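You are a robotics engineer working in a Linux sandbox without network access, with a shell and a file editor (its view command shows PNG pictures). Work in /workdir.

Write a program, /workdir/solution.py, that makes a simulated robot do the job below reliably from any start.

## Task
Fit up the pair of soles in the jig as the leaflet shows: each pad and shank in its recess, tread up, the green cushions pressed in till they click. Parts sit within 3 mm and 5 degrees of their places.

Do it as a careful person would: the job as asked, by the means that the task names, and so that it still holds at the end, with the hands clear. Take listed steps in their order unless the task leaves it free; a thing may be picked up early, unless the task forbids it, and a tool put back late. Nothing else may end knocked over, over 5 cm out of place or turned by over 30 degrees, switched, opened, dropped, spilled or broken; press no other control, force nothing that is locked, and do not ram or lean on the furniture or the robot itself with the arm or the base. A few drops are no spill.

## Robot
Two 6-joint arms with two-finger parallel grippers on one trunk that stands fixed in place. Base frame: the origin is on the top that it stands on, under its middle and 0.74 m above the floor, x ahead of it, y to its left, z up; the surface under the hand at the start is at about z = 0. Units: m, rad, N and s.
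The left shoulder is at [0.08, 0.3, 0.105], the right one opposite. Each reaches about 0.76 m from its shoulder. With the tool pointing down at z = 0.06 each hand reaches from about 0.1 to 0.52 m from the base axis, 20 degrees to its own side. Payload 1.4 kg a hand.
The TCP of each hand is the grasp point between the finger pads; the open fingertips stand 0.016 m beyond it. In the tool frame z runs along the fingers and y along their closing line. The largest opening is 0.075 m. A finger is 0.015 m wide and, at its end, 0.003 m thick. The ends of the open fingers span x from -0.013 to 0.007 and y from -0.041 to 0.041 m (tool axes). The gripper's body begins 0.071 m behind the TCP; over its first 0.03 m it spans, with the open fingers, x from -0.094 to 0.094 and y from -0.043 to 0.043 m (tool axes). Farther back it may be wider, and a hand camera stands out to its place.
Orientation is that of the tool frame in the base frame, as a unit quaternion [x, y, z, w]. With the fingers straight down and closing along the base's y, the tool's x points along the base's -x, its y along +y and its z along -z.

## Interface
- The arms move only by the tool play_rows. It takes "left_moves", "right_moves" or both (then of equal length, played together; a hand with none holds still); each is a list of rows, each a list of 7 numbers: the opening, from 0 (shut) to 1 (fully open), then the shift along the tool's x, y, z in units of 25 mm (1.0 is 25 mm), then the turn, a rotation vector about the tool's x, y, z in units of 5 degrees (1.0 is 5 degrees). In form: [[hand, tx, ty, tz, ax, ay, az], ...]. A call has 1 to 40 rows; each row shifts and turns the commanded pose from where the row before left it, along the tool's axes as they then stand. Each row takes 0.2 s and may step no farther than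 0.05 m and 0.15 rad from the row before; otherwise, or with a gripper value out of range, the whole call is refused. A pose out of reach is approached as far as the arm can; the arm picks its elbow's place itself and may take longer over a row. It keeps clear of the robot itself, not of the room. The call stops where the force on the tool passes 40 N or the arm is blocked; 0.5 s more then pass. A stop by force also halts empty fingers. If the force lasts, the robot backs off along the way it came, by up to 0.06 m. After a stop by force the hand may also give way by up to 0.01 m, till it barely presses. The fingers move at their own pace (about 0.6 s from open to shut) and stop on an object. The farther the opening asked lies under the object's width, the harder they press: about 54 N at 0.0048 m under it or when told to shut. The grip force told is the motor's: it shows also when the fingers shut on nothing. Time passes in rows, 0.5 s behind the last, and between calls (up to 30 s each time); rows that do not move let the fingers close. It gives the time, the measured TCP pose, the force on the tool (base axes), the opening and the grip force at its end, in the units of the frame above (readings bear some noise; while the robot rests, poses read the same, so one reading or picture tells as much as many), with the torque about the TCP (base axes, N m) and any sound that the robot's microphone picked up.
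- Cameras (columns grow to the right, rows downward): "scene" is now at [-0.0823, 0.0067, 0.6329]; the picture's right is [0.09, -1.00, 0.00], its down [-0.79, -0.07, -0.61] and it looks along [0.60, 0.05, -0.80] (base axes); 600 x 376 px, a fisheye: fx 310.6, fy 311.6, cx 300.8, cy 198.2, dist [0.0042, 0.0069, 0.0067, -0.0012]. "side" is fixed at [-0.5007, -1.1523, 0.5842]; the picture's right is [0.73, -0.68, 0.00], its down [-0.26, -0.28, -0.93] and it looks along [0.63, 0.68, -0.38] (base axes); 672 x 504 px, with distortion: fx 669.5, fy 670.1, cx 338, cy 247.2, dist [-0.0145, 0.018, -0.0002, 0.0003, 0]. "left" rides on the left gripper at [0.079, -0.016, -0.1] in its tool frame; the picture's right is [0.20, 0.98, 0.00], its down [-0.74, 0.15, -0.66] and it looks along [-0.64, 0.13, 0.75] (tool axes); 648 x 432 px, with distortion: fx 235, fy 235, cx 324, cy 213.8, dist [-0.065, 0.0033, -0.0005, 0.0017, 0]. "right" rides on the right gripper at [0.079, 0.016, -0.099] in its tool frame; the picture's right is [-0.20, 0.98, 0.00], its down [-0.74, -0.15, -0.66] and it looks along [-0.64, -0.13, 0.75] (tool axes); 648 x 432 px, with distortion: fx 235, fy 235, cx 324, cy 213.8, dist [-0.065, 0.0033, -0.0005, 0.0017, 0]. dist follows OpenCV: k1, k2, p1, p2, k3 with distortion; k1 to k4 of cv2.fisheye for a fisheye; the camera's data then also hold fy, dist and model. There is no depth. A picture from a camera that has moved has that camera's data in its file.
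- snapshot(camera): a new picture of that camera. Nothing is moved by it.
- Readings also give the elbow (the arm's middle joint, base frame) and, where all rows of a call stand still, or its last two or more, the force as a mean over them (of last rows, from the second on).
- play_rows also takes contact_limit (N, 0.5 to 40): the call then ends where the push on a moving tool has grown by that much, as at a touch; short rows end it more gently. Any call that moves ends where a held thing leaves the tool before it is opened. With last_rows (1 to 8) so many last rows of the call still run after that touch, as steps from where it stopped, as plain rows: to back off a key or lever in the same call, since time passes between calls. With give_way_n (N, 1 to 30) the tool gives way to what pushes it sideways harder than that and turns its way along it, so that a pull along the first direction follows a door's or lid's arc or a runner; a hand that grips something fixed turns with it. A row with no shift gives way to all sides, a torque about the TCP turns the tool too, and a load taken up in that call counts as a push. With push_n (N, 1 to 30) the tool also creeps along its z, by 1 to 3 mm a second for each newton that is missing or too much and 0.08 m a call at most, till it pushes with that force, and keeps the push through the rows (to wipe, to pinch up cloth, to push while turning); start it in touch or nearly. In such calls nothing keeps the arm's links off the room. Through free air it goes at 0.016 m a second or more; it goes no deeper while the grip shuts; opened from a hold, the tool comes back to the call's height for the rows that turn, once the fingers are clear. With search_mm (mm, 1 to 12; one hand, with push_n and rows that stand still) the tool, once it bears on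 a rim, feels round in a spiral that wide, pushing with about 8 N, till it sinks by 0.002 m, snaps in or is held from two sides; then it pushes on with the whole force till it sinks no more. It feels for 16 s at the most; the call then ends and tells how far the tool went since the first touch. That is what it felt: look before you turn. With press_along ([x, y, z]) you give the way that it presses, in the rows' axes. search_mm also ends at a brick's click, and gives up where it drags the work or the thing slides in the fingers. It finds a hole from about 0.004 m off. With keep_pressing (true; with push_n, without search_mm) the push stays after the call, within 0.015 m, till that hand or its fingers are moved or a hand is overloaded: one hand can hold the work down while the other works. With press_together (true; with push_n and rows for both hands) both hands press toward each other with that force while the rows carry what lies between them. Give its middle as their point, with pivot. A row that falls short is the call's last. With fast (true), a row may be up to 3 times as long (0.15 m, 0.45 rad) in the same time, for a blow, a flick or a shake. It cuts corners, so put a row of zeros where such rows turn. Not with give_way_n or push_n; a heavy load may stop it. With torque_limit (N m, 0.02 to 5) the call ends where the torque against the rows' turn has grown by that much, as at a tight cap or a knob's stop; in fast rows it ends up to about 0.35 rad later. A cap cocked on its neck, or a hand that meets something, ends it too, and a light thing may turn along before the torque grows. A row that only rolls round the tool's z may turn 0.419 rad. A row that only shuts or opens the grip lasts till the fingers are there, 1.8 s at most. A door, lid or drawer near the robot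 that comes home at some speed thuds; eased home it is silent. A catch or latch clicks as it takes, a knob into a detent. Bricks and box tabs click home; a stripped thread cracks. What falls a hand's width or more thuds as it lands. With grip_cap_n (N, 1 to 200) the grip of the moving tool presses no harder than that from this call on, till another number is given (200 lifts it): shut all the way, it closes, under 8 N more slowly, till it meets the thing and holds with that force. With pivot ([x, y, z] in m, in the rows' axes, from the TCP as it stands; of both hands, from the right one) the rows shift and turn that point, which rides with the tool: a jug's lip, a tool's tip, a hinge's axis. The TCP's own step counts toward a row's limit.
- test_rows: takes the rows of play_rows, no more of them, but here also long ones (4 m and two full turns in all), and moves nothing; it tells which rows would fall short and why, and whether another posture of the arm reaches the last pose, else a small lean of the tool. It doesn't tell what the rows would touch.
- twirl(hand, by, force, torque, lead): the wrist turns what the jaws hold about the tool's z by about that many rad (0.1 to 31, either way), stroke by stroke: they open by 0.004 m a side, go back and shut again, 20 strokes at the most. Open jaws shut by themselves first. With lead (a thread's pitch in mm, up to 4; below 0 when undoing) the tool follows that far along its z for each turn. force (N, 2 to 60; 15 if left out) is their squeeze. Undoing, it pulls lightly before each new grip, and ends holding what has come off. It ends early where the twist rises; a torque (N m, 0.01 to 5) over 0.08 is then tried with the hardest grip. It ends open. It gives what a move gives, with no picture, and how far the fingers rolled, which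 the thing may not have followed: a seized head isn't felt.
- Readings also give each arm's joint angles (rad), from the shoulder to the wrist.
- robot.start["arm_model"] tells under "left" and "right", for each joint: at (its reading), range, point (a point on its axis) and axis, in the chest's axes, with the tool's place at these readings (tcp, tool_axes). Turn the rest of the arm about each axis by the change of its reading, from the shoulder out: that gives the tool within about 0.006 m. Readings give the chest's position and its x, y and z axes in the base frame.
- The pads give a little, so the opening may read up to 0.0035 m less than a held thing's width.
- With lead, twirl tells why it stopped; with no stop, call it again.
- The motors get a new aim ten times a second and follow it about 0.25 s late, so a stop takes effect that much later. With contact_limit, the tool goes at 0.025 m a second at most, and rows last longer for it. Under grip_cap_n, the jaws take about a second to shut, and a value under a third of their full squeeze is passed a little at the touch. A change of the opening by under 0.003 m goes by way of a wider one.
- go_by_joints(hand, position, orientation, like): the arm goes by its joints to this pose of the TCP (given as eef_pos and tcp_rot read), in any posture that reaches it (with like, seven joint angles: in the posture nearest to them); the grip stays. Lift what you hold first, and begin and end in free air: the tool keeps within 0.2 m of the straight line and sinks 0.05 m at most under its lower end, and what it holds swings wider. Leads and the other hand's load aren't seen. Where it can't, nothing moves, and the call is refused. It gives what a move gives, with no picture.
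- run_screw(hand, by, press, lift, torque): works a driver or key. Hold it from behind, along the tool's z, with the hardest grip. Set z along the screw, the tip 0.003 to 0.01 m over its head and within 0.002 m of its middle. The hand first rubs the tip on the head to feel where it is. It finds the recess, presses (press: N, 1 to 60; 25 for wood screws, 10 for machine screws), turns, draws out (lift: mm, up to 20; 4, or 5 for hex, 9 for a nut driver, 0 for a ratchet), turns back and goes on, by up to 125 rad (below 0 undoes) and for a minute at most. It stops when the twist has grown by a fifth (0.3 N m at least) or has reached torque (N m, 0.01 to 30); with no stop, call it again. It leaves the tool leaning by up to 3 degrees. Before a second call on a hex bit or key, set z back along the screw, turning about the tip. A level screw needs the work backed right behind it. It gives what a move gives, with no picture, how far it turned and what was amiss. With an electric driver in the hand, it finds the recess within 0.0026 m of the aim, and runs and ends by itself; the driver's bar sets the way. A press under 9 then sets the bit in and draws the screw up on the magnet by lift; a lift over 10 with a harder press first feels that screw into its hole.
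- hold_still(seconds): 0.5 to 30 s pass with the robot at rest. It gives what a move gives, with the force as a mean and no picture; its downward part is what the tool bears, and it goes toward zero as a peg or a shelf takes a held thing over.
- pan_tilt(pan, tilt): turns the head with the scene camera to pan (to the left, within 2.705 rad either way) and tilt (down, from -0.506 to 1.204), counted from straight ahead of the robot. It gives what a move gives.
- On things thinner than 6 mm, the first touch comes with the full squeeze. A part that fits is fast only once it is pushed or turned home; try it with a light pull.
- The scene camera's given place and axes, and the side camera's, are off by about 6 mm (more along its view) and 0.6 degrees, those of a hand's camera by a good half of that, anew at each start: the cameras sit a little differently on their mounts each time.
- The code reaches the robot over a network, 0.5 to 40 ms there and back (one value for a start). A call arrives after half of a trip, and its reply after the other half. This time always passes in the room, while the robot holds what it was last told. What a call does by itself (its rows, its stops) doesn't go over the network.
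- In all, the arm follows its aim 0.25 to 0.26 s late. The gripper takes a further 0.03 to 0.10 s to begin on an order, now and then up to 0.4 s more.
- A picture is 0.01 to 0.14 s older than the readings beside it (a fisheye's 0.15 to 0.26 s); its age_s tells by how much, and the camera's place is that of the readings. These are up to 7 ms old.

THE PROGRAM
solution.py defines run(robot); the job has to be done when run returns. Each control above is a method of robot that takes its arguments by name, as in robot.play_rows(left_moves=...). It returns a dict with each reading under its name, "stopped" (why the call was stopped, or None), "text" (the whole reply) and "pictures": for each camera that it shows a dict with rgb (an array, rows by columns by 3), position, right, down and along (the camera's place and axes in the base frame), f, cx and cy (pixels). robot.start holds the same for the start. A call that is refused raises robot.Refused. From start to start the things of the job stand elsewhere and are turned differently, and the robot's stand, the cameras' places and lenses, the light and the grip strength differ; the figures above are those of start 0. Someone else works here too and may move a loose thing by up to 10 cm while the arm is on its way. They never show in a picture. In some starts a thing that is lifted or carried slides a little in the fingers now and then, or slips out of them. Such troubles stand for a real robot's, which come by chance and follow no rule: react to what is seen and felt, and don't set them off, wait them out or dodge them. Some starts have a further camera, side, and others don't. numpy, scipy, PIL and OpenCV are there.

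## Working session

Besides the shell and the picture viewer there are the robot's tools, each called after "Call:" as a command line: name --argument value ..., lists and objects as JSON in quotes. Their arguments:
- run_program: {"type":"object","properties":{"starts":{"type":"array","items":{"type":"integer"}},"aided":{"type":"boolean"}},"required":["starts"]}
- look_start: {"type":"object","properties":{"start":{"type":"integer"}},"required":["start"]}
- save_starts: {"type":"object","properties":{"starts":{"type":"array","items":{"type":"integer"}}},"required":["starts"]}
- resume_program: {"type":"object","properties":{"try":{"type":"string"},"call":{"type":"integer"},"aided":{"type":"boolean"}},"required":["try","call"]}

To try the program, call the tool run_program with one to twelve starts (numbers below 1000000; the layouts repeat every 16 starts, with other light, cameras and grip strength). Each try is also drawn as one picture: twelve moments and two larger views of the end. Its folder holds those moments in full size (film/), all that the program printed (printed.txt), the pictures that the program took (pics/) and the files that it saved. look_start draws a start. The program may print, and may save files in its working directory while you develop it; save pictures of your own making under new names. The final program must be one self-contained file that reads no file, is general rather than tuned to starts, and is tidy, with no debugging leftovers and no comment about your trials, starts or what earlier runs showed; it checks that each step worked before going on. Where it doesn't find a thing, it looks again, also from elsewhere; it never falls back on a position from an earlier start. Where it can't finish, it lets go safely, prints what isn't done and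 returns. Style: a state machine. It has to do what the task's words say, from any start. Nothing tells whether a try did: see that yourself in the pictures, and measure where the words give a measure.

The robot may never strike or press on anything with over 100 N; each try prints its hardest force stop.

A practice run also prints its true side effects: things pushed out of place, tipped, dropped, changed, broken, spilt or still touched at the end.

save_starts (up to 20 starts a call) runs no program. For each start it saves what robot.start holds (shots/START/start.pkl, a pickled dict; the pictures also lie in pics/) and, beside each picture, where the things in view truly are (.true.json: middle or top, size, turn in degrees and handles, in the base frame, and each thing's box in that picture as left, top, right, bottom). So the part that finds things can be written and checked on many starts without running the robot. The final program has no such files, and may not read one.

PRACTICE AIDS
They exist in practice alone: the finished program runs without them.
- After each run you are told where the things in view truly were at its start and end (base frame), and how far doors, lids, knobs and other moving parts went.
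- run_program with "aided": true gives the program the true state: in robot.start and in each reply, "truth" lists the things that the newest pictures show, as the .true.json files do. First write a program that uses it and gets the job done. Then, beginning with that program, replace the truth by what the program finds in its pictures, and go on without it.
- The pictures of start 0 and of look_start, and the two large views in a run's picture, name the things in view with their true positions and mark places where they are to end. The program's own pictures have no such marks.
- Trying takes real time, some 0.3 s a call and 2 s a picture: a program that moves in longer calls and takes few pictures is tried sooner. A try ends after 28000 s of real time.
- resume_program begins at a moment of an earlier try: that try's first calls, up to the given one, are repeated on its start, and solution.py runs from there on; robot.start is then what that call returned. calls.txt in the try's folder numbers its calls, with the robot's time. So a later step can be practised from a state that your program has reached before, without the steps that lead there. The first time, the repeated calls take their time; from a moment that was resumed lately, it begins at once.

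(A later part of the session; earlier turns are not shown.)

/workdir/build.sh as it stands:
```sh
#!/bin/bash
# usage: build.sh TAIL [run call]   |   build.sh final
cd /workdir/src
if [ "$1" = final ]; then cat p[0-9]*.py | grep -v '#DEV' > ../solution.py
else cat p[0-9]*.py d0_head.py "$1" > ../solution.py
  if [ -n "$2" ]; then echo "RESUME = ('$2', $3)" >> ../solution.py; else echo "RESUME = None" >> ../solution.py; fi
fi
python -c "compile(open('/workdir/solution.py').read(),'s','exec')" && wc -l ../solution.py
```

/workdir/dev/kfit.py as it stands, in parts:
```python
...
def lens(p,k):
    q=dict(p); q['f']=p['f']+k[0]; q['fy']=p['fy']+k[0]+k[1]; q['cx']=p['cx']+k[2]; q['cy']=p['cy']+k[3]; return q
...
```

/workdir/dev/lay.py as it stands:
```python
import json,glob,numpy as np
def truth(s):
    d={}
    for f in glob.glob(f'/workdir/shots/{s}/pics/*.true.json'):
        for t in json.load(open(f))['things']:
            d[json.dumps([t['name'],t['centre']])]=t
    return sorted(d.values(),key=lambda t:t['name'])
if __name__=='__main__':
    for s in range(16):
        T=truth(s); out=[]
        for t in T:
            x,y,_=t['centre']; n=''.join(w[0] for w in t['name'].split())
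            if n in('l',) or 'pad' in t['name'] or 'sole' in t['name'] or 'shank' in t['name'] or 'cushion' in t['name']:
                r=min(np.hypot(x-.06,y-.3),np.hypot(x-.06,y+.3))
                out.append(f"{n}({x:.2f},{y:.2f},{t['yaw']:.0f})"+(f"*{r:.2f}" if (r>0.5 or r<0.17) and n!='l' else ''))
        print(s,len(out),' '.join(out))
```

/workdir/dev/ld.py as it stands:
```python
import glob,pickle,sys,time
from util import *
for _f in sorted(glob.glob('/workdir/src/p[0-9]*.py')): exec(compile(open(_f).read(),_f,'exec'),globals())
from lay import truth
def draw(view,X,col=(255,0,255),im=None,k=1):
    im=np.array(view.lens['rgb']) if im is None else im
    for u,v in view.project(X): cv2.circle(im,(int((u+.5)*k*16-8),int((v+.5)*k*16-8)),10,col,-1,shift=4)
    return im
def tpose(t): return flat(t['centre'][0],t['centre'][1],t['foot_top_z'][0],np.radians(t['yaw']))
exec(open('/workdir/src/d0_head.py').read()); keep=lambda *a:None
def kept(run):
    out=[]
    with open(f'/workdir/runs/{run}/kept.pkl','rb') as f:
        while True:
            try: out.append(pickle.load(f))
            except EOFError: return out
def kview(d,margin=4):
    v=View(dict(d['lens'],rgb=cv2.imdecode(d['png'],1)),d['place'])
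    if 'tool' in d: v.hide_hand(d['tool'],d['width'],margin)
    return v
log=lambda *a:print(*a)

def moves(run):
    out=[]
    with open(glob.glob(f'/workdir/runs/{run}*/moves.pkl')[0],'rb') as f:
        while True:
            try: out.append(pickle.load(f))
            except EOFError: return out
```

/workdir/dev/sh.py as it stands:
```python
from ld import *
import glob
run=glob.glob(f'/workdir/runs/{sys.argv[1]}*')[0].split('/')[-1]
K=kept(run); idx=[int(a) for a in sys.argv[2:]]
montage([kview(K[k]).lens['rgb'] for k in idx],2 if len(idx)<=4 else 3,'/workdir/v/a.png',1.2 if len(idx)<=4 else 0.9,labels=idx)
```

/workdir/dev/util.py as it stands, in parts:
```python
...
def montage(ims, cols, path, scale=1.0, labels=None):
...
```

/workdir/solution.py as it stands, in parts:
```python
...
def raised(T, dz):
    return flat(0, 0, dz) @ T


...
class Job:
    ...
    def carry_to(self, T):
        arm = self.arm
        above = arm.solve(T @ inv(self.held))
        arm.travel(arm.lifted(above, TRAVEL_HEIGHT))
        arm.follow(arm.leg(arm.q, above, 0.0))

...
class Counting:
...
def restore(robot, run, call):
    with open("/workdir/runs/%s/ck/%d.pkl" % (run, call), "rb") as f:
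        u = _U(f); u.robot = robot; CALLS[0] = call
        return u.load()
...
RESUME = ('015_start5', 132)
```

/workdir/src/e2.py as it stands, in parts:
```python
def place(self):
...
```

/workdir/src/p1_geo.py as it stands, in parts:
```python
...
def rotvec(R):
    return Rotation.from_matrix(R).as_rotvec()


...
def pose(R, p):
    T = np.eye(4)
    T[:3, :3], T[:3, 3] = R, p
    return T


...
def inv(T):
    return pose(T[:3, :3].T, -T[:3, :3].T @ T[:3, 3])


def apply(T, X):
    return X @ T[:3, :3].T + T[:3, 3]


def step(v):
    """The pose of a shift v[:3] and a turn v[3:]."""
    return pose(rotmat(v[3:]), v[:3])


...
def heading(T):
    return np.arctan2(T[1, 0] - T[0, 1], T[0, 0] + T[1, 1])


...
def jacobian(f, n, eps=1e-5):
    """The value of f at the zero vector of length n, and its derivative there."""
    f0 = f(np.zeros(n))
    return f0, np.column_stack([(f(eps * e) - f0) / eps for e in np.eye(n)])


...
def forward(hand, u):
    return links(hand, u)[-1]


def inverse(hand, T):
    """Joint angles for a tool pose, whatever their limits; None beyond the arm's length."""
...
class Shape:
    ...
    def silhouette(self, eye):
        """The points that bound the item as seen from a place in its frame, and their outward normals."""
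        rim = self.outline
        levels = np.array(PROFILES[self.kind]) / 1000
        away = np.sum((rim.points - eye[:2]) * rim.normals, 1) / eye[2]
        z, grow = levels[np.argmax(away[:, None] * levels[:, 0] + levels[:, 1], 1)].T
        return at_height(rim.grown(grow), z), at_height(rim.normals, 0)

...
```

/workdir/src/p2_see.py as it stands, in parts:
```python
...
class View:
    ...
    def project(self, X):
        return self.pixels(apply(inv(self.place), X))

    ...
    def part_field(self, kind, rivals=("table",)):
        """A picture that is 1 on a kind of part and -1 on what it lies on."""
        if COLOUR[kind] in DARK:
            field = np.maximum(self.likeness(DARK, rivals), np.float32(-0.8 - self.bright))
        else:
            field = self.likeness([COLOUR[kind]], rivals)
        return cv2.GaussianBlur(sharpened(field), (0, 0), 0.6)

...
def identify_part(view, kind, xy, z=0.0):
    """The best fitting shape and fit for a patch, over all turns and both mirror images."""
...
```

```bash
cd /workdir/dev; cat > w2.py <<'E'
from ld import *
M=moves('016')
for i,(h,tag,u0,aim0,aims,n,u1,f) in enumerate(M[:52]):
    _,J=jacobian(lambda d:forward(h,u1+d)[:3,3],6)
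    t=J.T@np.array(f)
    print(i,n,'du',((u1-u0)*1e3).round().astype(int),'lag',((aims[-1]-u1)*1e3).round().astype(int),f,(-t[:3]/80*1e3).round())
E
python w2.py; sed -n 1,40p ../runs/002_start0/printed.txt | cut -c1-300
```

```text
0 4 du [ -5 -29 -95 121   0 -11] lag [  5 -15 -20  17 -11  -5] [0.1, 0.0, -3.3] [ -0.  -9. -10.]
1 29 du [ -918   951 -1267   322    -9  2142] lag [-7  9 -2  6 -1 13] [-6.9, 9.2, -3.7] [ -7. -23. -40.]
2 1 du [-3 -4 11 -1  7 -6] lag [ -5 -41  20 -20  19 -16] [7.4, -9.4, 2.8] [ 6. 18. 39.]
3 3 du [-5 -6  0 -3  0 -1] lag [-7  2 -4  3  0  1] [-5.7, 7.5, -3.4] [ -5. -20. -34.]
4 1 du [ 0  1 -4  0  2  0] lag [-6 -4  1  0 -2  0] [-0.2, 1.1, -0.5] [-3. -3. -4.]
5 3 du [ 5 -1  2 -1  0  0] lag [ 1 -2 -6  0  0  0] [-0.6, 1.6, -1.9] [ -4. -10. -10.]
6 1 du [2 0 0 0 0 0] lag [ 6 -3 -4  0  0  0] [-3.5, 3.6, -2.4] [  0. -14. -20.]
7 3 du [-2 -1 -9  2  0  0] lag [  2 -35   5  -3   0   0] [0.2, -1.7, -3.0] [  6. -15.  -5.]
8 1 du [ 1  4  3 -2 -2  0] lag [-1 28 -7  2  2  0] [-4.9, 5.1, -1.6] [  0. -10. -23.]
9 3 du [-1  2 -5  2  2  0] lag [  1 -41   1  -2  -2   0] [1.6, -2.7, -2.0] [  4. -10.   2.]
10 1 du [ 0  2  4 -2 -1  0] lag [ 0 28 -8  2  1  0] [-3.2, 4.9, -0.7] [ -6.  -5. -17.]
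11 3 du [ 0  5 -2  2  0  0] lag [ 0 -9 25 -3  0  0] [1.1, -1.3, 1.2] [0. 7. 8.]
12 1 du [0 0 7 0 0 0] lag [ 0 -3 15  0  0  0] [3.2, -3.8, 1.8] [ 1. 11. 18.]
13 3 du [0 0 0 0 0 0] lag [ 0 -3 15  0  0  0] [3.0, -3.5, 2.4] [ 1. 14. 19.]
14 1 du [-1  0  0  2  0  0] lag [ 1 -4 21 -2  0  0] [-0.5, -0.1, 0.8] [2. 4. 2.]
15 3 du [ 0  0  0 -9  0  0] lag [  0  -3  -4 -14   0   0] [-3.6, 4.4, -2.7] [ -2. -16. -23.]
16 1 du [0 0 0 5 0 0] lag [ 0 -3 -4 11  0  0] [-3.0, 3.1, -0.9] [  0.  -6. -14.]
17 3 du [ 0  0 -2 -9  2  0] lag [  0  -3  -2 -19  -2   0] [-5.9, 5.7, -2.2] [  2. -14. -28.]
18 1 du [-1  0 -2  6  0  0] lag [ 1 -4 -2 13  0  0] [-1.6, 2.1, -0.9] [-1. -5. -9.]
19 3 du [1 0 0 0 5 0] lag [-1 -3 -4  0 14  0] [-4.6, 5.0, -2.9] [ -0. -17. -26.]
20 1 du [ 0  0 -3  0  7  0] lag [ 0 -3  0  0 12  0] [-2.1, 2.0, -0.9] [  1.  -6. -10.]
21 3 du [ 0  0 -7  3 16  0] lag [ 0 -3  3 -3 14  0] [-4.7, 5.3, -3.4] [ -2. -20. -28.]
22 1 du [ -1   0   0  -2 -10   0] lag [  1  -3  -4   1 -20   0] [-2.8, 2.3, -1.6] [  2.  -9. -14.]
23 3 du [  0   0  -2   0  -2 -14] lag [  0  -4  -2   0   2 -15] [-0.9, 0.2, -0.9] [ 3. -5. -4.]
24 1 du [0 0 0 0 0 5] lag [ 0 -3 -4  0  0 16] [0.2, -1.0, 0.8] [3. 4. 5.]
25 3 du [-1  0  0  0  0  7] lag [ 1 -3 -4  0  0 17] [0.0, 0.8, -1.1] [-3. -6. -5.]
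26 1 du [  0   0 -16   7   0 -11] lag [  0  -3  12  -7   0 -13] [-4.6, 5.8, -2.5] [ -4. -15. -26.]
27 3 du [ 2  0  0 -1  0  0] lag [ 6 -3 -4  1  0  0] [-6.1, 6.4, -4.0] [ -0. -23. -34.]
28 1 du [ 1  0 -3  1  0  0] lag [ 4 -3 -1 -1  0  0] [-6.4, 6.2, -3.9] [  2. -22. -34.]
29 3 du [-7  0 -3  0  1  0] lag [-4 -4 -1 -1 -1  0] [-1.4, 1.8, -1.0] [-1. -6. -9.]
30 1 du [4 0 1 1 0 0] lag [ 2 -3 -5 -1  0  0] [-3.7, 6.3, -3.2] [ -9. -18. -27.]
31 3 du [ 0 -1 -3  1  0  0] lag [  0 -26  -1  -1   0   0] [-1.9, 2.0, -3.4] [ -0. -18. -17.]
32 1 du [  0   4 -10   3  -2   0] lag [ 0 17  6 -3  2  0] [-6.4, 7.6, -3.7] [ -3. -21. -35.]
33 3 du [  0   3 -23   9   2   0] lag [  0 -35  19  -9  -2   0] [1.7, -2.7, -0.2] [ 3. -1.  7.]
34 1 du [ 0 -1 -9  1  0  0] lag [  0 -34   5  -1   0   0] [-1.9, 1.6, -4.2] [  2. -23. -18.]
35 3 du [-1  2 -2  2  0  0] lag [ 1 -5 26 -2  0  0] [1.5, -2.6, 2.4] [ 4. 13. 14.]
36 1 du [0 0 2 0 0 0] lag [ 0 -3 16  0  0  0] [-3.1, 3.1, -1.1] [  1.  -6. -14.]
37 3 du [0 0 0 0 0 0] lag [ 0 -3 18  0  0  0] [-1.8, 2.2, -1.3] [ -1.  -7. -11.]
38 1 du [ 0 -1 -4  9  0  0] lag [ 0 -3 16 -9  0  0] [-6.7, 8.7, -4.3] [ -6. -24. -39.]
39 3 du [  0   0 -11   2   0   0] lag [  0  -3   7 -16   0   0] [-7.6, 7.4, -4.2] [  2. -23. -37.]
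40 1 du [  1   0 -15   0   0   0] lag [ -1  -3  11 -25   0   0] [-5.6, 5.3, -3.5] [  2. -19. -28.]
41 3 du [  1  -1 -14  -2   0   0] lag [ -1  -3  11 -11   0   0] [-6.6, 7.4, -3.9] [ -2. -21. -34.]
42 1 du [-1  0 -6 -1  0  0] lag [  1  -3   2 -21   0   0] [-5.1, 4.2, -2.9] [  5. -15. -23.]
43 3 du [  0   0 -13  -2  -6   0] lag [  0  -3   9   1 -14   0] [-5.2, 4.0, -3.7] [  6. -19. -25.]
44 1 du [ -1   0 -30  10   2   0] lag [  1  -3  26 -10 -15   0] [-2.5, 3.9, -1.4] [ -5.  -7. -14.]
45 3 du [  0   4 -37  14  -9   0] lag [  0  -7  33 -14 -12   0] [0.0, 0.0, 0.7] [-0.  4.  2.]
46 1 du [  0  -2 -17   4   4   2] lag [ 0 -1 13 -4 15 -2] [-6.3, 8.6, -2.9] [ -8. -12. -30.]
47 3 du [ -1   1  -9   6   2 -10] lag [  1  -4   5  -6  -2 -16] [-4.8, 6.2, -4.1] [ -4. -20. -28.]
48 1 du [ 2 -2 -3 -1 -2  1] lag [-2 -1  0  0  2 12] [-5.9, 5.8, -3.5] [  2. -16. -27.]
49 3 du [ -1   0 -27   5   2   7] lag [ 1 -4 23 -6 -2 13] [-4.3, 5.0, -3.0] [ -2. -14. -22.]
50 1 du [-1 -1 -5 -2  0  7] lag [ 1 -2  2  1  0 13] [-6.6, 8.0, -5.0] [ -4. -23. -35.]
51 3 du [ -3   7 -43   3   0   0] lag [ -6 -11  40  -4   0   0] [1.7, 0.1, 0.7] [-8.  3.  4.]
/workdir/runs/002_start0 ['.link', 'solution.py', 'printed.txt', 'pics'] 3.13.15 (main, Aug  5 2026, 12:25:43) [GCC 15.3.0] 2
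['Refused', 'start']
0.7059035301208496
clock: 1.0
left_eef_pos: [0.3997, 0.294, 0.1531]
left_tcp_rot: [-0.003, 1.0, -0.007, 0.014]
left_ft_force: [-6.0, 0.9, -3.3]
left_torque: [-0.01, -0.06, 0.0]
left_gripper_width: 0.0748
left_finger_force: 0.2
left_joint angles: [0.009, 0.429, 0.0, 1.183, 1.501, 1.557, 0.014]
left_elbow: [0.1864, 0.2985, 0.3436]
left hand out of reach, approached as far as the arm can: row 2 (row 2: joint 4 at its end (1 is at the shoulder); short by 0.004 m and 0.0 rad)
right_eef_pos: [0.3981, -0.2938, 0.1249]
right_tcp_rot: [0.003, 1.0, 0.005, -0.003]
right_ft_force: [-0.3, -0.8, -0.3]
right_torque: [-0.04, -0.01, -0.01]
right_gripper_width: 0.075
right_finger_force: 0.0
right_joint angles: [0.01, 0.44, 0.0, 1.286, 1.422, 1.56, 0.016]
right_elbow: [0.1927, -0.2995, 0.345]
left joints allow a turn about the tool's z of: [2.094, -2.094]
chest position: [-0.0, -0.0001, 0.1051]
chest axes: [[1.0, 0.0, 0.0], [0.0, 1.0, 0.0], [0.0, 0.0, 1.0]]
head pan, tilt: [0.086, 0.92]
['stopped', 'text', 'clock', 'left_eef_pos', 'left_tcp_rot', 'left_ft_force', 'left_torque', 'left_gripper_width', 'left_finger_force', 'left_joint angles', 'left_elbow', 'left hand out of reach, approached as far as the arm can', 'right_eef_pos', 'right_tcp_rot', 'right_ft_force', 'right_torque', '
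up clock 1.0 pos [0.3997, 0.294, 0.1531] [-0.003, 1.0, -0.007, 0.014] F [-6.0, 0.9, -3.3] pics [] None
still 0.54 clock 1.7 pos [0.3945, 0.294, 0.1543] [-0.003, 1.0, -0.007, 0.003] F [-6.8, -0.9, -3.3] pics [] None
still 0.54 clock 2.4 pos [0.3946, 0.294, 0.1543] [-0.003, 1.0, -0.007, 0.003] F [-5.9, -0.7, -4.5] pics [] None
still 0.54 clock 3.1 pos [0.3946, 0.294, 0.1543] [-0.003, 1.0, -0.007, 0.003] F [-6.3, 0.2, -3.2] pics [] None
y+1mm clock 3.8 pos [0.3946, 0.2943, 0.1543] [-0.003, 1.0, -0.007, 0.003] F [-7.2, -1.5, -4.0] pics [] None
y+1mm clock 4.5 pos [0.3947, 0.2944, 0.1543] [-0.003, 1.0, -0.007, 0.003] F [-7.2, 0.0, -4.2] pics [] None
y+1mm clock 5.2 pos [0.3946, 0.2947, 0.1545] [-0.003, 1.0, -0.007, 0.003] F [-6.6, -0.5, -3.0] pics [] None
y+1mm clock 6.0 pos [0.3946, 0.2951, 0.1545] [-0.003, 1.0, -0.007, 0.003] F [-7.6, -0.7, -3.3] pics [] None
y+1mm clock 6.7 pos [0.3946, 0.2962, 0.1543] [-0.004, 1.0, -0.007, 0.003] F [-7.0, -0.8, -3.7] pics [] None
y+1mm clock 7.4 pos [0.3947, 0.2978, 0.1543] [-0.004, 1.0, -0.007, 0.003] F [-7.3, -0.7, -3.9] pics [] None
y+1mm clock 8.1 pos [0.3946, 0.299, 0.1544] [-0.004, 1.0, -0.007, 0.003] F [-6.4, -0.5, -4.3] pics [] None
y+1mm clock 8.8 pos [0.3946, 0.2992, 0.1544] [-0.004, 1.0, -0.007, 0.003] F [-7.2, -1.4, -3.5] pics [] None
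y+1mm clock 9.5 pos [0.3947, 0.3006, 0.1546] [-0.004, 1.0, -0.007, 0.003] F [-6.8, -1.4, -3.8] pics [] None
y+1mm clock 10.2 pos [0.3947, 0.3009, 0.1546] [-0.004, 1.0, -0.007, 0.003] F [-6.8, -1.0, -4.0] pics [] None
```

```bash
cd /workdir; cat > src/e6.py <<'E'
def run(robot):
    robot = Counting(robot)
    self, state = restore(robot, *RESUME)
    arm = self.arm
    self.carry_to(raised(self.target, 0.035))
    h = arm.hand; out = []
    def go(tag, *row, n=1):
        r = robot.play_rows(**{h + "_moves": [[arm.opening, *row]] * n + [[arm.opening, 0, 0, 0, 0, 0, 0]] * 4})
        out.append((tag, row, r[h + "_joint angles"], r[h + "_eef_pos"], r[h + "_tcp_rot"], r[h + "_ft_force"], r[h + "_torque"]))
    for k in range(6): go("zero", 0, 0, 0, 0, 0, 0)
    for k in range(10): go("tiny", 0.002 * (-1) ** k, 0, 0, 0, 0, 0)
    for axis in range(3):
        for s in (1, -1, -1, 1):
            for k in range(10):
                row = np.zeros(6); row[axis] = s * 0.01 * (2 if axis == 2 else 1); go("sweep%d" % axis, *map(float, row))
    for k in range(16): go("roll", 0, 0, 0, 0, 0, 0.05 * (-1) ** (k // 4))
    for k in range(16): go("big", 0.4 * (-1) ** k, 0, 0, 0, 0, 0)
    for k in range(16): go("bigz", 0, 0, -0.8 * (-1) ** k, 0, 0, 0)
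    pickle.dump((arm.aim, out), open("exp.pkl", "wb"))
E
grep -n "CK" runs/015_start5/log.txt | sed -n 1,30p | tr '\n' ';'; tail -2 runs/016_start5/solution.py; ./build.sh e6.py 015_start5 132
```

```text
1:[   0.0] CK 68 plan left midsole;3:[   0.0] CK 68 pick left midsole;15:[ 192.7] CK 80 place left midsole;22:[ 212.4] CK 91 next left midsole;23:[ 212.4] CK 91 find right midsole;26:[ 226.1] CK 95 plan right midsole;28:[ 226.1] CK 95 pick right midsole;35:[ 234.8] CK 102 place right midsole;42:[ 254.5] CK 113 next right midsole;43:[ 254.5] CK 113 find shank;46:[ 266.0] SETBACK no shank where it was seen;47:[ 266.0] CK 117 find shank;50:[ 267.4] SETBACK no shank where it was seen;51:[ 267.4] CK 119 find shank;54:[ 268.8] SETBACK no shank where it was seen;55:[ 268.8] CK 121 next shank;56:[ 268.8] CK 121 find shank;60:[ 278.7] CK 125 plan left shank;62:[ 278.7] CK 125 pick right shank;70:[ 290.8] CK 132 place left shank;83:[ 305.0] PECK left shank [-0.3 -0.3  5.8 -3.   2.9 -0.7] [ 2.1  1.1  3.8  5.8 -7.8  3.6] [ 2.1  1.1  3.8  5.8 -7.8  3.6] [6.8, -7.8, 3.3];92:[ 309.9] PECK left shank [ 0.2  0.1  7.6 -6.5 -2.2 -1.3] [ 0.   2.4  3.8 11.5  1.2  4.7] [ 0.   2.4  3.8 11.5  1.2  4.7] [5.7, -6.5, 3.7];101:[ 314.8] PECK left shank [-0.8 -0.2  4.  -3.1  7.5 -0. ] [ 0.9  0.8  3.8  3.9 -5.1 -7.1] [ 0.9  0.8  3.8  3.9 -5.1 -7.1] [6.6, -7.2, 2.4];110:[ 319.7] PECK left shank [-0.5 -0.3  7.3  3.   0.7 -0.7] [ 1.6 -0.5  3.4 -0.6 -6.   6.4] [ 1.6 -0.5  3.4 -0.6 -6.   6.4] [0.5, -2.3, 6.2];119:[ 324.7] PECK left shank [ -0.5  -0.6   4.3 -10.6   2.5  -1.5] [-0.4  0.3  3.7  3.8  3.7  5.7] [-0.4  0.3  3.7  3.8  3.7  5.7] [6.6, -7.7, 3.5];125:[ 327.4] PECK left shank [ 0.5  0.3  5.2  2.  -1.5 -2.5] [ 0.4 -0.3  3.1 -1.3  0.6  3.8] [ 0.4 -0.3  3.1 -1.3  0.6  3.8] [-2.7, 1.4, 4.7];132:[ 330.9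] PECK left shank [-0.6  0.2  5.4  2.8  4.7  1.9] [  2.2   1.3   4.    5.5 -10.3  -4.1] [  2.2   1.3   4.    5.5 -10.3  -4.1] [4.8, -7.3, 2.1];141:[ 335.8] PECK left shank [ 1.   0.7  7.1  4.3 -4.6  6.6] [-0.2  1.4  3.4  2.6  5.3 -1.7] [-0.2  1.4  3.4  2.6  5.3 -1.7] [-0.3, -0.2, 6.1];144:[ 338.4] CK 182 next left shank;145:[ 338.4] CK 182 find cushion;        arm.play([aim] if k % 2 else [arm.aim + (aim - arm.aim) * f for f in (0.7, 0.85, 1)])
RESUME = ('015_start5', 132)
1484 ../solution.py
```

Call:
resume_program --try "015_start5" --call 132

```text
start 5: the program ran to its end; ended at 583 s after 187 calls; force stops 0; side effects: shank right is still touched; picture: runs/017_start5/film.png
truly, at the start (base frame, m): right midsole middle [0.37, 0.124, 0.012], turned -88.0 degrees; heel pad middle [0.25, -0.371, 0.006], turned -45.0 degrees; shank middle [0.286, 0.268, 0.005], turned 80.0 degrees; right outer pad middle [0.404, -0.423, 0.006], turned -93.0 degrees; right inner pad middle [0.367, 0.243, 0.006], turned 9.0 degrees; right toe pad middle [0.172, 0.248, 0.006], turned -113.0 degrees; left midsole middle [0.37, -0.264, 0.012], turned -92.0 degrees; heel pad middle [0.481, 0.432, 0.006], turned 84.0 degrees; shank middle [0.202, -0.452, 0.005], turned 75.0 degrees; left outer pad middle [0.442, 0.272, 0.006], turned 62.0 degrees; left inner pad middle [0.526, -0.422, 0.006], turned 44.0 degrees; left toe pad middle [0.429, -0.519, 0.006], turned -23.0 degrees; heel cushion middle [0.294, 0.395, 0.005], turned 78.0 degrees; heel cushion middle [0.361, -0.353, 0.005], turned -47.0 degrees; leaflet middle [0.66, -0.107, 0.133], turned -91.0 degrees
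truly, at the end (base frame, m): right midsole middle [0.37, -0.015, 0.022], turned -90.0 degrees; heel pad middle [0.25, -0.371, 0.006], turned -45.0 degrees; shank middle [0.362, -0.008, 0.08], turned -94.0 degrees; right outer pad middle [0.404, -0.423, 0.006], turned -93.0 degrees; right inner pad middle [0.367, 0.243, 0.006], turned 9.0 degrees; right toe pad middle [0.172, 0.248, 0.006], turned -113.0 degrees; left midsole middle [0.37, -0.127, 0.022], turned -90.0 degrees; heel pad middle [0.481, 0.432, 0.006], turned 84.0 degrees; shank middle [0.202, -0.452, 0.005], turned 75.0 degrees; left outer pad middle [0.442, 0.272, 0.006], turned 62.0 degrees; left inner pad middle [0.526, -0.422, 0.006], turned 44.0 degrees; left toe pad middle [0.429, -0.519, 0.006], turned -23.0 degrees; heel cushion middle [0.294, 0.395, 0.005], turned 78.0 degrees; heel cushion middle [0.361, -0.353, 0.005], turned -47.0 degrees; leaflet middle [0.66, -0.107, 0.133], turned -91.0 degrees
```

```bash
cd /workdir/dev; cat > w3.py <<'E'
from ld import *
aim,out=pickle.load(open('/workdir/runs/017_start5/exp.pkl','rb'))
h='left'; cum=np.zeros(6)
T0=forward(h,aim); T=T0.copy()
for i,(tag,row,q,p,r,f,m) in enumerate(out):
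    T=T@step(np.r_[np.array(row[:3])*0.025,np.array(row[3:])*np.radians(5)]); a=inverse(h,T)
    u=np.array([-q[0],q[1],q[3],q[4],q[5]-np.pi/2,-q[6]])
    F0=forward(h,u)
    _,J=jacobian(lambda d:np.r_[forward(h,u+d)[:3,3],rotvec(forward(h,u+d)[:3,:3]@F0[:3,:3].T)],6)
    t=-J.T@np.r_[f,m]
    if i<56 or (56<=i<76 and i%2) or i>=136 and i<160 or 168<=i<176: print(tag[:6],((a-aim)*1e3).round().astype(int),((u-aim)*1e3).round().astype(int),t.round(2))
E
python w3.py
```

```text
zero [0 0 0 0 0 0] [  5  24  -5   7 -17 -12] [ 0.11  1.06  2.47  2.24 -0.01 -0.23]
zero [0 0 0 0 0 0] [  5  22  -5   7 -17 -12] [-0.11  0.88  2.48  2.38 -0.09 -0.27]
zero [0 0 0 0 0 0] [  5  22  -5   7 -17 -12] [ 0.01  0.72  2.35  2.33  0.01 -0.25]
zero [0 0 0 0 0 0] [  5  22  -3   7 -17 -12] [-0.05  0.99  2.26  2.02 -0.04 -0.22]
zero [0 0 0 0 0 0] [  5  22  -3   6 -17 -12] [-0.05  0.98  2.15  1.88 -0.07 -0.21]
zero [0 0 0 0 0 0] [  5  22  -3   6 -17 -12] [ 0.1   0.56  2.02  2.03  0.07 -0.18]
tiny [0 0 0 0 0 0] [  4  20  -3   6 -15 -12] [ 0.34  0.88  2.18  2.    0.1  -0.21]
tiny [0 0 0 0 0 0] [  4  20  -3   6 -15 -12] [ 0.33  1.    2.33  2.11  0.09 -0.2 ]
tiny [0 0 0 0 0 0] [  5  20  -1   6 -15 -12] [ 0.32  0.23  1.21  1.29  0.15 -0.11]
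tiny [0 0 0 0 0 0] [  5  20  -1   6 -15 -12] [ 0.27  0.49  1.36  1.27  0.12 -0.1 ]
tiny [0 0 0 0 0 0] [  5  20  -1   6 -15 -12] [-0.09  0.56  1.42  1.29 -0.06 -0.17]
tiny [0 0 0 0 0 0] [  4  20  -1   6 -15 -12] [-0.36  0.31  1.15  1.17 -0.09 -0.13]
tiny [0 0 0 0 0 0] [  4  20  -1   6 -15 -12] [-0.01  0.49  1.2   1.09  0.03 -0.08]
tiny [0 0 0 0 0 0] [  4  19  -1   6 -15 -12] [ 0.01  0.04  1.01  1.18  0.06 -0.11]
tiny [0 0 0 0 0 0] [  4  19  -1   6 -15 -12] [ 0.04  0.33  1.24  1.25 -0.01 -0.13]
tiny [0 0 0 0 0 0] [  4  19  -1   6 -15 -12] [ 0.01  0.53  1.39  1.3   0.05 -0.1 ]
sweep0 [ 0 -1  2 -1  0  0] [  4  19  -1   6 -15 -12] [ 0.13  0.54  1.22  1.08  0.03 -0.12]
sweep0 [ 1 -2  4 -2  0  1] [  4  19  -1   6 -15 -12] [-0.06  0.24  1.07  1.1   0.01 -0.13]
sweep0 [ 1 -3  6 -2  0  1] [  5  19  -1   4 -15 -10] [-0.17  0.5   1.71  1.71 -0.03 -0.2 ]
sweep0 [ 2 -4  8 -3  0  2] [  5  19  -1   4 -15 -10] [ 0.05  0.55  1.64  1.57  0.05 -0.13]
sweep0 [ 2 -5  9 -4  0  2] [  5  17   0   4 -15 -10] [ 0.37  0.56  1.47  1.35  0.14 -0.11]
sweep0 [ 2 -6 11 -5  0  2] [  5  17   0   2 -15  -8] [ 0.47  1.51  2.84  2.36  0.07 -0.25]
sweep0 [ 3 -7 13 -6  0  3] [  5  17   0   2 -15  -8] [ 0.11  0.94  2.27  2.07  0.01 -0.2 ]
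sweep0 [ 3 -8 15 -6  0  3] [  5  17   2   2 -15  -8] [-0.12  1.01  2.42  2.21 -0.08 -0.25]
sweep0 [ 4 -9 17 -7  0  4] [  5  17   2   2 -15  -8] [-0.05  1.03  2.47  2.24 -0.04 -0.23]
sweep0 [  4 -10  19  -8   0   4] [  5  17   2   2 -15  -8] [ 0.11  1.02  2.43  2.22 -0.   -0.18]
sweep0 [ 4 -9 17 -7  0  4] [  5  15   2   2 -15  -8] [ 0.55  1.01  2.21  1.96  0.19 -0.15]
sweep0 [ 3 -8 15 -6  0  3] [  5  15   2   2 -15  -8] [ 0.22  1.22  2.32  1.93  0.05 -0.21]
sweep0 [ 3 -7 13 -6  0  3] [  5  15   4   2 -15  -8] [ 0.07  1.2   2.18  1.76 -0.04 -0.19]
sweep0 [ 2 -6 11 -5  0  2] [  5  15   4   2 -15  -8] [ 0.2   0.96  2.21  2.    0.03 -0.2 ]
sweep0 [ 2 -5  9 -4  0  2] [  5  15   4   2 -15  -8] [ 0.42  1.25  2.35  1.94  0.15 -0.18]
sweep0 [ 2 -4  8 -3  0  2] [  5  15   4   2 -15  -8] [0.06 0.2  0.49 0.46 0.12 0.02]
sweep0 [ 1 -3  6 -2  0  1] [  5  15   4   2 -15  -8] [-0.36 -0.18  0.18  0.33 -0.03 -0.04]
sweep0 [ 1 -2  4 -2  0  1] [  5  15   4   2 -13  -8] [-0.19  0.3   0.59  0.48  0.01 -0.01]
sweep0 [ 0 -1  2 -1  0  0] [  5  13   4   2 -13  -8] [ 0.31  0.16  0.55  0.56  0.15 -0.02]
sweep0 [0 0 0 0 0 0] [  5  13   4   2 -13  -8] [ 0.15 -0.54  0.08  0.48  0.14  0.02]
sweep0 [ 0  1 -2  1  0  0] [  4  13   4   2 -13  -8] [-0.01 -0.82 -0.64 -0.19  0.13  0.05]
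sweep0 [-1  2 -4  2  0 -1] [  4  13   4   2 -13  -8] [-0.07 -0.65 -0.4  -0.03  0.12  0.08]
sweep0 [-1  3 -6  2  0 -1] [  4  13   4   2 -13  -8] [-0.09 -0.53 -0.34 -0.02  0.11  0.07]
sweep0 [-2  4 -8  3  0 -2] [  4  13   4   2 -13  -8] [ 0.15 -1.2  -1.48 -0.91  0.29  0.22]
sweep0 [ -2   5 -10   4   0  -2] [  4  13   2   2 -13  -8] [ 0.23 -1.37 -1.55 -0.91  0.26  0.15]
sweep0 [ -2   6 -11   5   0  -2] [  4  13 -14   6 -13  -8] [-0.43 -1.33 -2.15 -1.66  0.05  0.25]
sweep0 [ -3   8 -13   6   0  -3] [  4  13 -14   6 -13  -8] [-0.42 -1.68 -2.36 -1.67  0.12  0.24]
sweep0 [ -3   9 -15   7   0  -3] [  2  13 -14   6 -13  -8] [-0.64 -1.18 -1.62 -1.11 -0.05  0.13]
sweep0 [ -4  10 -17   8   0  -4] [  2  13 -15   6 -13  -8] [-0.33 -1.39 -1.69 -1.05  0.09  0.16]
sweep0 [ -4  11 -19   8   0  -4] [  2  13 -19   9 -13  -8] [-0.59 -1.65 -2.5  -1.85  0.05  0.26]
sweep0 [ -4  10 -17   8   0  -4] [  2  13 -19   9 -13  -8] [-0.34 -0.28 -0.81 -0.77  0.01  0.12]
sweep0 [ -3   9 -15   7   0  -3] [  2  13 -19   9 -13  -8] [-0.36 -0.54 -0.84 -0.63 -0.01  0.07]
sweep0 [ -3   8 -13   6   0  -3] [  2  13 -19   9 -13  -8] [-0.35 -0.97 -1.29 -0.87  0.01  0.14]
sweep0 [ -2   6 -11   5   0  -2] [  2  13 -21   9 -13  -8] [-0.47  0.4   0.52  0.35 -0.11 -0.06]
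sweep0 [ -2   5 -10   4   0  -2] [  2  13 -21   9 -13  -8] [-0.16 -0.26  0.06  0.25  0.01 -0.02]
sweep0 [-2  4 -8  3  0 -2] [  2  13 -21   9 -13  -8] [ 0.03  0.4   0.56  0.41  0.06 -0.04]
sweep0 [-1  3 -6  2  0 -1] [  2  13 -21   9 -13  -8] [ 0.28 -0.15  0.36  0.55  0.18 -0.05]
sweep0 [-1  2 -4  2  0 -1] [  2  13 -19   9 -13  -8] [-0.18  0.37  0.44  0.27 -0.02 -0.01]
sweep0 [ 0  1 -2  1  0  0] [  2  13 -19   9 -13  -8] [-0.1   0.23  0.5   0.45  0.04 -0.02]
sweep0 [0 0 0 0 0 0] [  4  13 -19   9 -13  -8] [ 0.21  0.58  1.02  0.84  0.11 -0.05]
sweep1 [ 1  2 -4  2  0  1] [  4  13 -19   9 -12  -8] [-0.23  0.5   0.69  0.47 -0.06 -0.03]
sweep1 [ 2  4 -8  3  0  2] [  4  13 -19   9 -12  -6] [-0.2  -0.19 -0.52 -0.49 -0.02  0.07]
sweep1 [  2   7 -12   5   0   2] [  4  13 -19   9 -12  -6] [ 0.06 -0.53 -0.71 -0.5   0.17  0.18]
sweep1 [  3   9 -15   7   0   3] [  4  13 -19   9 -12  -6] [-0.13 -0.33 -0.52 -0.39  0.05  0.12]
sweep1 [  4  11 -19   8   0   4] [  4  13 -19   9 -12  -6] [-0.15 -0.37 -0.42 -0.25  0.06  0.07]
sweep1 [  3   9 -15   7   0   3] [  4  13 -19   9 -12  -6] [-0.16 -0.07 -0.58 -0.67  0.05  0.13]
sweep1 [  2   7 -12   5   0   2] [  4  13 -19   9 -12  -6] [-0.15 -0.53 -0.72 -0.48  0.08  0.09]
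sweep1 [ 2  4 -8  3  0  2] [  4  13 -21   9 -12  -6] [0.48 0.03 0.34 0.41 0.26 0.05]
sweep1 [ 1  2 -4  2  0  1] [  4  13 -21   9 -12  -6] [-0.01  0.33  0.62  0.53  0.04 -0.06]
sweep1 [0 0 0 0 0 0] [  4  13 -19   9 -12  -6] [ 0.08  0.79  1.36  1.09  0.01 -0.09]
roll [ 0 -1  1 -1  0  4] [  0  12 -15   9  -8  -5] [ 0.05  0.9   1.63  1.3  -0.02 -0.09]
roll [-1 -2  3 -1  0  8] [  0  12 -14   9  -8  -5] [ 0.03  0.95  1.74  1.4  -0.02 -0.16]
roll [-1 -3  4 -2  0 12] [  0  12 -14   9  -8   2] [ 0.39  1.18  1.77  1.3   0.1  -0.1 ]
roll [-1 -3  6 -3  0 16] [  0  12 -14   9  -8   2] [-0.11  0.59  0.95  0.73  0.   -0.04]
roll [-1 -3  4 -2  0 12] [  0  12 -14   9  -8   2] [-0.25  0.09  0.26  0.25 -0.02  0.  ]
roll [-1 -2  3 -1  0  8] [  0  12 -14   9  -8   2] [ 0.12  0.7   0.79  0.47  0.05 -0.01]
roll [ 0 -1  1 -1  0  4] [  0  12 -14   7  -8   1] [-0.24  0.41  0.85  0.72 -0.11 -0.14]
roll [0 0 0 0 0 0] [  0  12 -14   7  -6   1] [-0.07  0.59  0.9   0.66 -0.05 -0.13]
roll [ 0 -1  1 -1  0  4] [  0  12 -12   7  -6   1] [-0.3   0.72  0.89  0.57 -0.14 -0.12]
roll [-1 -2  3 -1  0  8] [  0  12 -12   7  -6   1] [-0.25  0.53  0.81  0.58 -0.07 -0.1 ]
roll [-1 -3  4 -2  0 12] [  0  12 -12   7  -6   2] [ 0.02  0.19  0.66  0.64  0.08 -0.06]
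roll [-1 -3  6 -3  0 16] [  0  12 -12   7  -6   2] [-0.07  0.25  0.66  0.59  0.02 -0.06]
roll [-1 -3  4 -2  0 12] [  0  12 -12   7  -6   2] [-0.14  0.31  0.69  0.62  0.02 -0.05]
roll [-1 -2  3 -1  0  8] [  0  12 -12   7  -6   2] [-0.01  0.46  0.74  0.54  0.04 -0.01]
roll [ 0 -1  1 -1  0  4] [  0  12 -12   7  -6   1] [ 0.35  0.3   0.94  0.92  0.15 -0.07]
roll [0 0 0 0 0 0] [  0  12 -12   7  -6   1] [ 0.12  0.43  1.11  1.04  0.06 -0.13]
big [ 16 -40  71 -31  -1  16] [ 12 -13  65 -24  -6   6] [ 0.42  0.73  2.17  2.03  0.06 -0.23]
big [0 0 0 0 0 0] [  7 -13  16 -10  -6   6] [-0.33 -1.49 -2.69 -2.16  0.07  0.25]
big [ 16 -40  71 -31  -1  16] [ 12 -13  53 -19  -6   6] [ 0.46  0.76  2.07  1.88  0.11 -0.21]
big [0 0 0 0 0 0] [  7 -13  13  -8  -6   6] [-0.64 -1.8  -3.26 -2.64  0.02  0.35]
big [ 16 -40  71 -31  -1  16] [ 12 -13  56 -24  -6   6] [ 0.7   1.24  2.55  2.12  0.16 -0.24]
big [0 0 0 0 0 0] [  7 -13  13 -10  -6   4] [-0.29 -1.83 -3.09 -2.41  0.13  0.29]
big [ 16 -40  71 -31  -1  16] [ 12 -13  53 -22  -6   6] [ 0.3   1.3   2.28  1.75  0.   -0.2 ]
big [0 0 0 0 0 0] [  5 -13  25 -15  -6   4] [-0.51 -1.61 -2.56 -1.9   0.02  0.23]
bigz [   1   17 -110   93    0    1] [   5    3 -103   89   -6    6] [-0.48 -1.28 -2.95 -2.82  0.01  0.33]
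bigz [0 0 0 0 0 0] [  5   6 -21  14  -6   4] [-0.2   1.08  1.37  0.86 -0.13 -0.18]
bigz [   1   17 -110   93    0    1] [  5   3 -96  82  -6   6] [-0.21 -1.82 -3.05 -2.53  0.17  0.29]
bigz [0 0 0 0 0 0] [  5   6 -12   9  -6   4] [ 0.15  1.08  1.77  1.36 -0.07 -0.26]
bigz [   1   17 -110   93    0    1] [  5   5 -87  81  -6   4] [-0.65 -1.3  -2.24 -1.86 -0.05  0.17]
bigz [0 0 0 0 0 0] [  4   6 -14  13  -6   4] [ 0.04  1.2   1.65  1.13 -0.05 -0.21]
bigz [   1   17 -110   93    0    1] [  5   5 -97  86  -6   6] [-0.53 -1.36 -2.59 -2.29  0.05  0.29]
bigz [0 0 0 0 0 0] [  4   6 -19  14  -6   4] [-0.14  1.2   1.52  0.96 -0.18 -0.19]
```

```bash
cd /workdir/dev; grep -vE "settle|PECK|MISS" ../runs/015_start5/log.txt | sed -n '40,75p' | cut -c1-150; grep -B3 -A2 "no inner pad" ../runs/015_start5/log.txt | cut -c1-150; grep "width" ../runs/015_start5/log.txt
```

```text
[ 267.4]    found left shank 0.44 0.61 [ 0.3743 -0.1732  0.    ] -81.2
[ 267.4] SETBACK no shank where it was seen
[ 267.4] CK 119 find shank
[ 268.8]    pic 11 find
[ 268.8]    found left shank 0.41 0.67 [ 0.3647 -0.1736 -0.    ] 81.0
[ 268.8] SETBACK no shank where it was seen
[ 268.8] CK 121 next shank
[ 268.8] CK 121 find shank
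[ 278.7]    pic 12 find
[ 278.7]    found left shank 0.67 1.0 [0.2836 0.2669 0.    ] 79.5
[ 278.7]    found right inner pad 0.96 0.96 [0.3646 0.2424 0.    ] 8.9
[ 278.7] CK 125 plan left shank
[ 278.7] plan right shank ('left', np.float64(0.0), True, array([ 0.3577, -0.009 ]))
[ 278.7] CK 125 pick right shank
[ 285.7]    pic 13 pick
[ 285.7]    refit shank 0.61 1.0 [ 1.5 -2.1  0.   0.   0.  35.1]
[ 285.7]    found left shank 0.61 1.0 [0.2859 0.2678 0.    ] 81.8
[ 289.1]    width 46.6 of 48.0 [  0.   -1.3  -0.1   0.2   4.9 -11. ]
[ 289.1]    pic 14 pick
[ 289.1]    gripped 0.56 0.67 [ 0.8 -4.2 -0.  -0.   0.  35.2]
[ 290.8] CK 132 place left shank
[ 300.1]    pic 15 place
[ 300.1]    held 0.42 0.69 [ -0.5   2.4   0.   -0.   -0.  -37.3]
[ 300.1]    base 0.15 0.83 [-0.5  0.3  0.1  0.3 -0.   1.8]
[ 305.0]    pic 16 place
[ 305.0]    held 0.0 0.67 [-0.  0.  0.  0.  0.  0.]
[ 305.0]    base 0.14 0.84 [-0.2  0.4 -0.2  0.1 -0.   0.6]
[ 309.9]    pic 17 place
[ 309.9]    held 0.0 0.67 [-0. -0.  0. -0.  0. -0.]
[ 309.9]    base 0.12 0.81 [-0.1  0.2 -0.2  0.2 -0.   2.7]
[ 314.8]    pic 18 place
[ 314.8]    held 0.0 0.67 [ 0. -0.  0.  0.  0.  0.]
[ 314.8]    base 0.13 0.81 [-0.3  0.8 -0.1  0.1 -0.1  5.1]
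[ 319.7]    pic 19 place
[ 319.7]    held 0.0 0.67 [-0.  0.  0. -0.  0. -0.]
[ 319.7]    base 0.12 0.82 [-0.1  0.3 -0.1 -0.3 -0.1  3.7]
[ 685.1] CK 477 next right inner pad
[ 685.1] CK 477 find inner pad
[ 694.4]    pic 84 find
[ 694.4] SETBACK no inner pad where it was seen
[ 694.4] CK 480 find inner pad
[ 697.2]    pic 85 find
[ 697.2] SETBACK no inner pad where it was seen
[ 697.2] CK 482 find inner pad
[ 700.4]    pic 86 find
[ 700.4] SETBACK no inner pad where it was seen
[ 700.4] CK 484 next inner pad
[ 700.4] CK 484 find right outer pad
[ 191.0]    width 57.8 of 56.8 [ 0.3  1.1 -0.3 -4.4  3.8 -3.6]
[ 233.1]    width 57.2 of 56.8 [-1.2 -0.7 -0.   2.  -0.9 -5.3]
[ 289.1]    width 46.6 of 48.0 [  0.   -1.3  -0.1   0.2   4.9 -11. ]
[ 364.9]    width 28.3 of 30.0 [-0.9  0.7  0.3 -6.2 -3.  -0.5]
[ 399.4]    width 28.4 of 30.0 [ 0.8 -0.7  1.8  4.9  4.1 -7.9]
[ 479.2]    width 33.0 of 34.1 [ 2.4  0.5 -0.4 11.9 18.4  4.9]
[ 556.4]    width 32.7 of 34.1 [-2.9 -0.2 -1.9  4.1 -6.9  5.5]
[ 588.9]    width 33.0 of 34.1 [-0.9  0.4 -0.2 -0.8 -5.1 -9.3]
[ 634.2]    width 43.2 of 44.8 [ -4.5   2.8  -0.4  -3.3  -4.9 -17.6]
[ 716.1]    width 32.5 of 33.6 [ 1.3  2.4  0.9 -7.3  8.4  4.5]
[ 790.1]    width 32.2 of 33.6 [ -3.3   3.3  -4.   -3.8 -10.   -5.5]
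[ 821.4]    width 32.5 of 33.6 [ -1.   -0.4   0.3   4.8  -7.7 -11.8]
```

```bash
cd /workdir/dev; python sh.py 015 13 14 15 84
```

```text
(no output)
```

View /workdir/v/a.png

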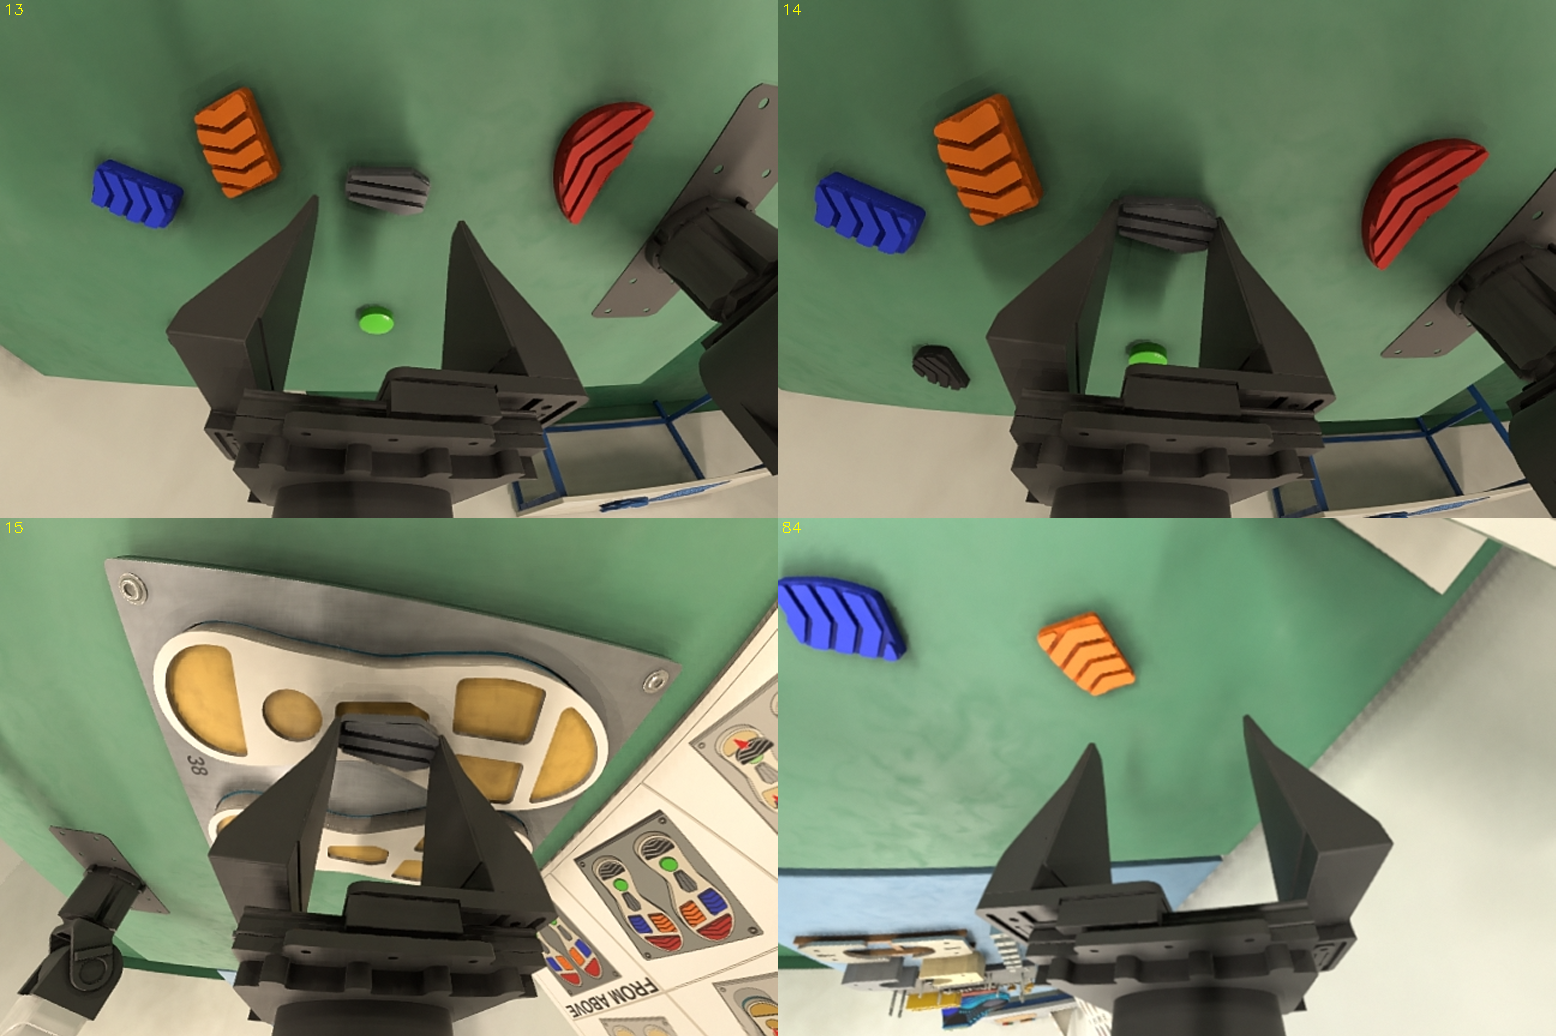

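```bash
cd /workdir/dev; cat util.py | head -40; cat > w4.py <<'E'
from ld import *
K=kept('015_start5')
def crop(v,X,pts=None,half=55,k=4,im=None):
    c=v.project(X).mean(0).astype(int); im=np.array(v.lens['rgb']) if im is None else im
    if im.ndim==2: im=cv2.cvtColor(np.uint8(np.clip(im*127+128,0,255)),cv2.COLOR_GRAY2RGB)
    big=cv2.resize(im,None,fx=k,fy=k,interpolation=cv2.INTER_CUBIC)
    if pts is not None: big=draw(v,pts,im=big,k=k)
    return big[max(0,(c[1]-40)*k):(c[1]+40)*k,max(0,(c[0]-half)*k):(c[0]+half)*k]
if __name__=='__main__':
  ims=[]
  for i in (12,13,14):
    v=kview(K[i]); sh,fit=identify_part(v,'shank',np.array([0.285,0.267])); print(fit.support,fit.pose[:3,3],np.degrees(heading(fit.pose)))
    X=apply(fit.pose,sh.silhouette(apply(inv(fit.pose),v.place[:3,3]))[0])
    ims+=[crop(v,X),crop(v,X,X),crop(v,X,X,im=v.part_field('shank'))]
  montage(ims,3,'/workdir/v/a.png',1)
E
python w4.py
```

```text
import numpy as np, cv2, pickle
from PIL import Image
np.set_printoptions(precision=4,suppress=True,linewidth=220)
def montage(ims, cols, path, scale=1.0, labels=None):
    ims=[cv2.resize(np.ascontiguousarray(i),None,fx=scale,fy=scale,interpolation=cv2.INTER_AREA if scale<1 else cv2.INTER_CUBIC) for i in ims]
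    h=max(i.shape[0] for i in ims); w=max(i.shape[1] for i in ims); rows=(len(ims)+cols-1)//cols
    W=np.zeros((rows*h,cols*w,3),np.uint8)
    for k,i in enumerate(ims):
        if i.ndim==2: i=np.dstack([i]*3)
        i=i.copy()
        if labels is not None: cv2.putText(i,str(labels[k]),(3,14),0,0.5,(255,255,0),1)
        W[(k//cols)*h:(k//cols)*h+i.shape[0],(k%cols)*w:(k%cols)*w+i.shape[1]]=i
    Image.fromarray(W).save(path)
def scatter(x,y,size=(300,300),title='',line=False):
    im=np.full((size[1],size[0],3),255,np.uint8); x=np.asarray(x,float); y=np.asarray(y,float)
    x0,x1,y0,y1=x.min(),x.max()+1e-9,y.min(),y.max()+1e-9
    P=lambda a,b:(int(10+(a-x0)/(x1-x0)*(size[0]-20)),int(size[1]-10-(b-y0)/(y1-y0)*(size[1]-40)))
    cv2.line(im,P(x0,0),P(x1,0),(200,200,200)); cv2.line(im,P(0,y0),P(0,y1),(200,200,200))
    for a,b in zip(x,y): cv2.circle(im,P(a,b),2,(0,0,200),-1)
    cv2.putText(im,'%s x %.2f..%.2f y %.2f..%.2f'%(title,x0,x1,y0,y1),(3,14),0,0.4,(0,0,0)); return im
0.6729495878891284 [0.2837 0.2669 0.    ] 80.14727951892051
0.6049614154301136 [0.2859 0.2678 0.    ] 81.8387829916395
0.5635561119795183 [0.2907 0.2679 0.    ] 85.061374194703
```

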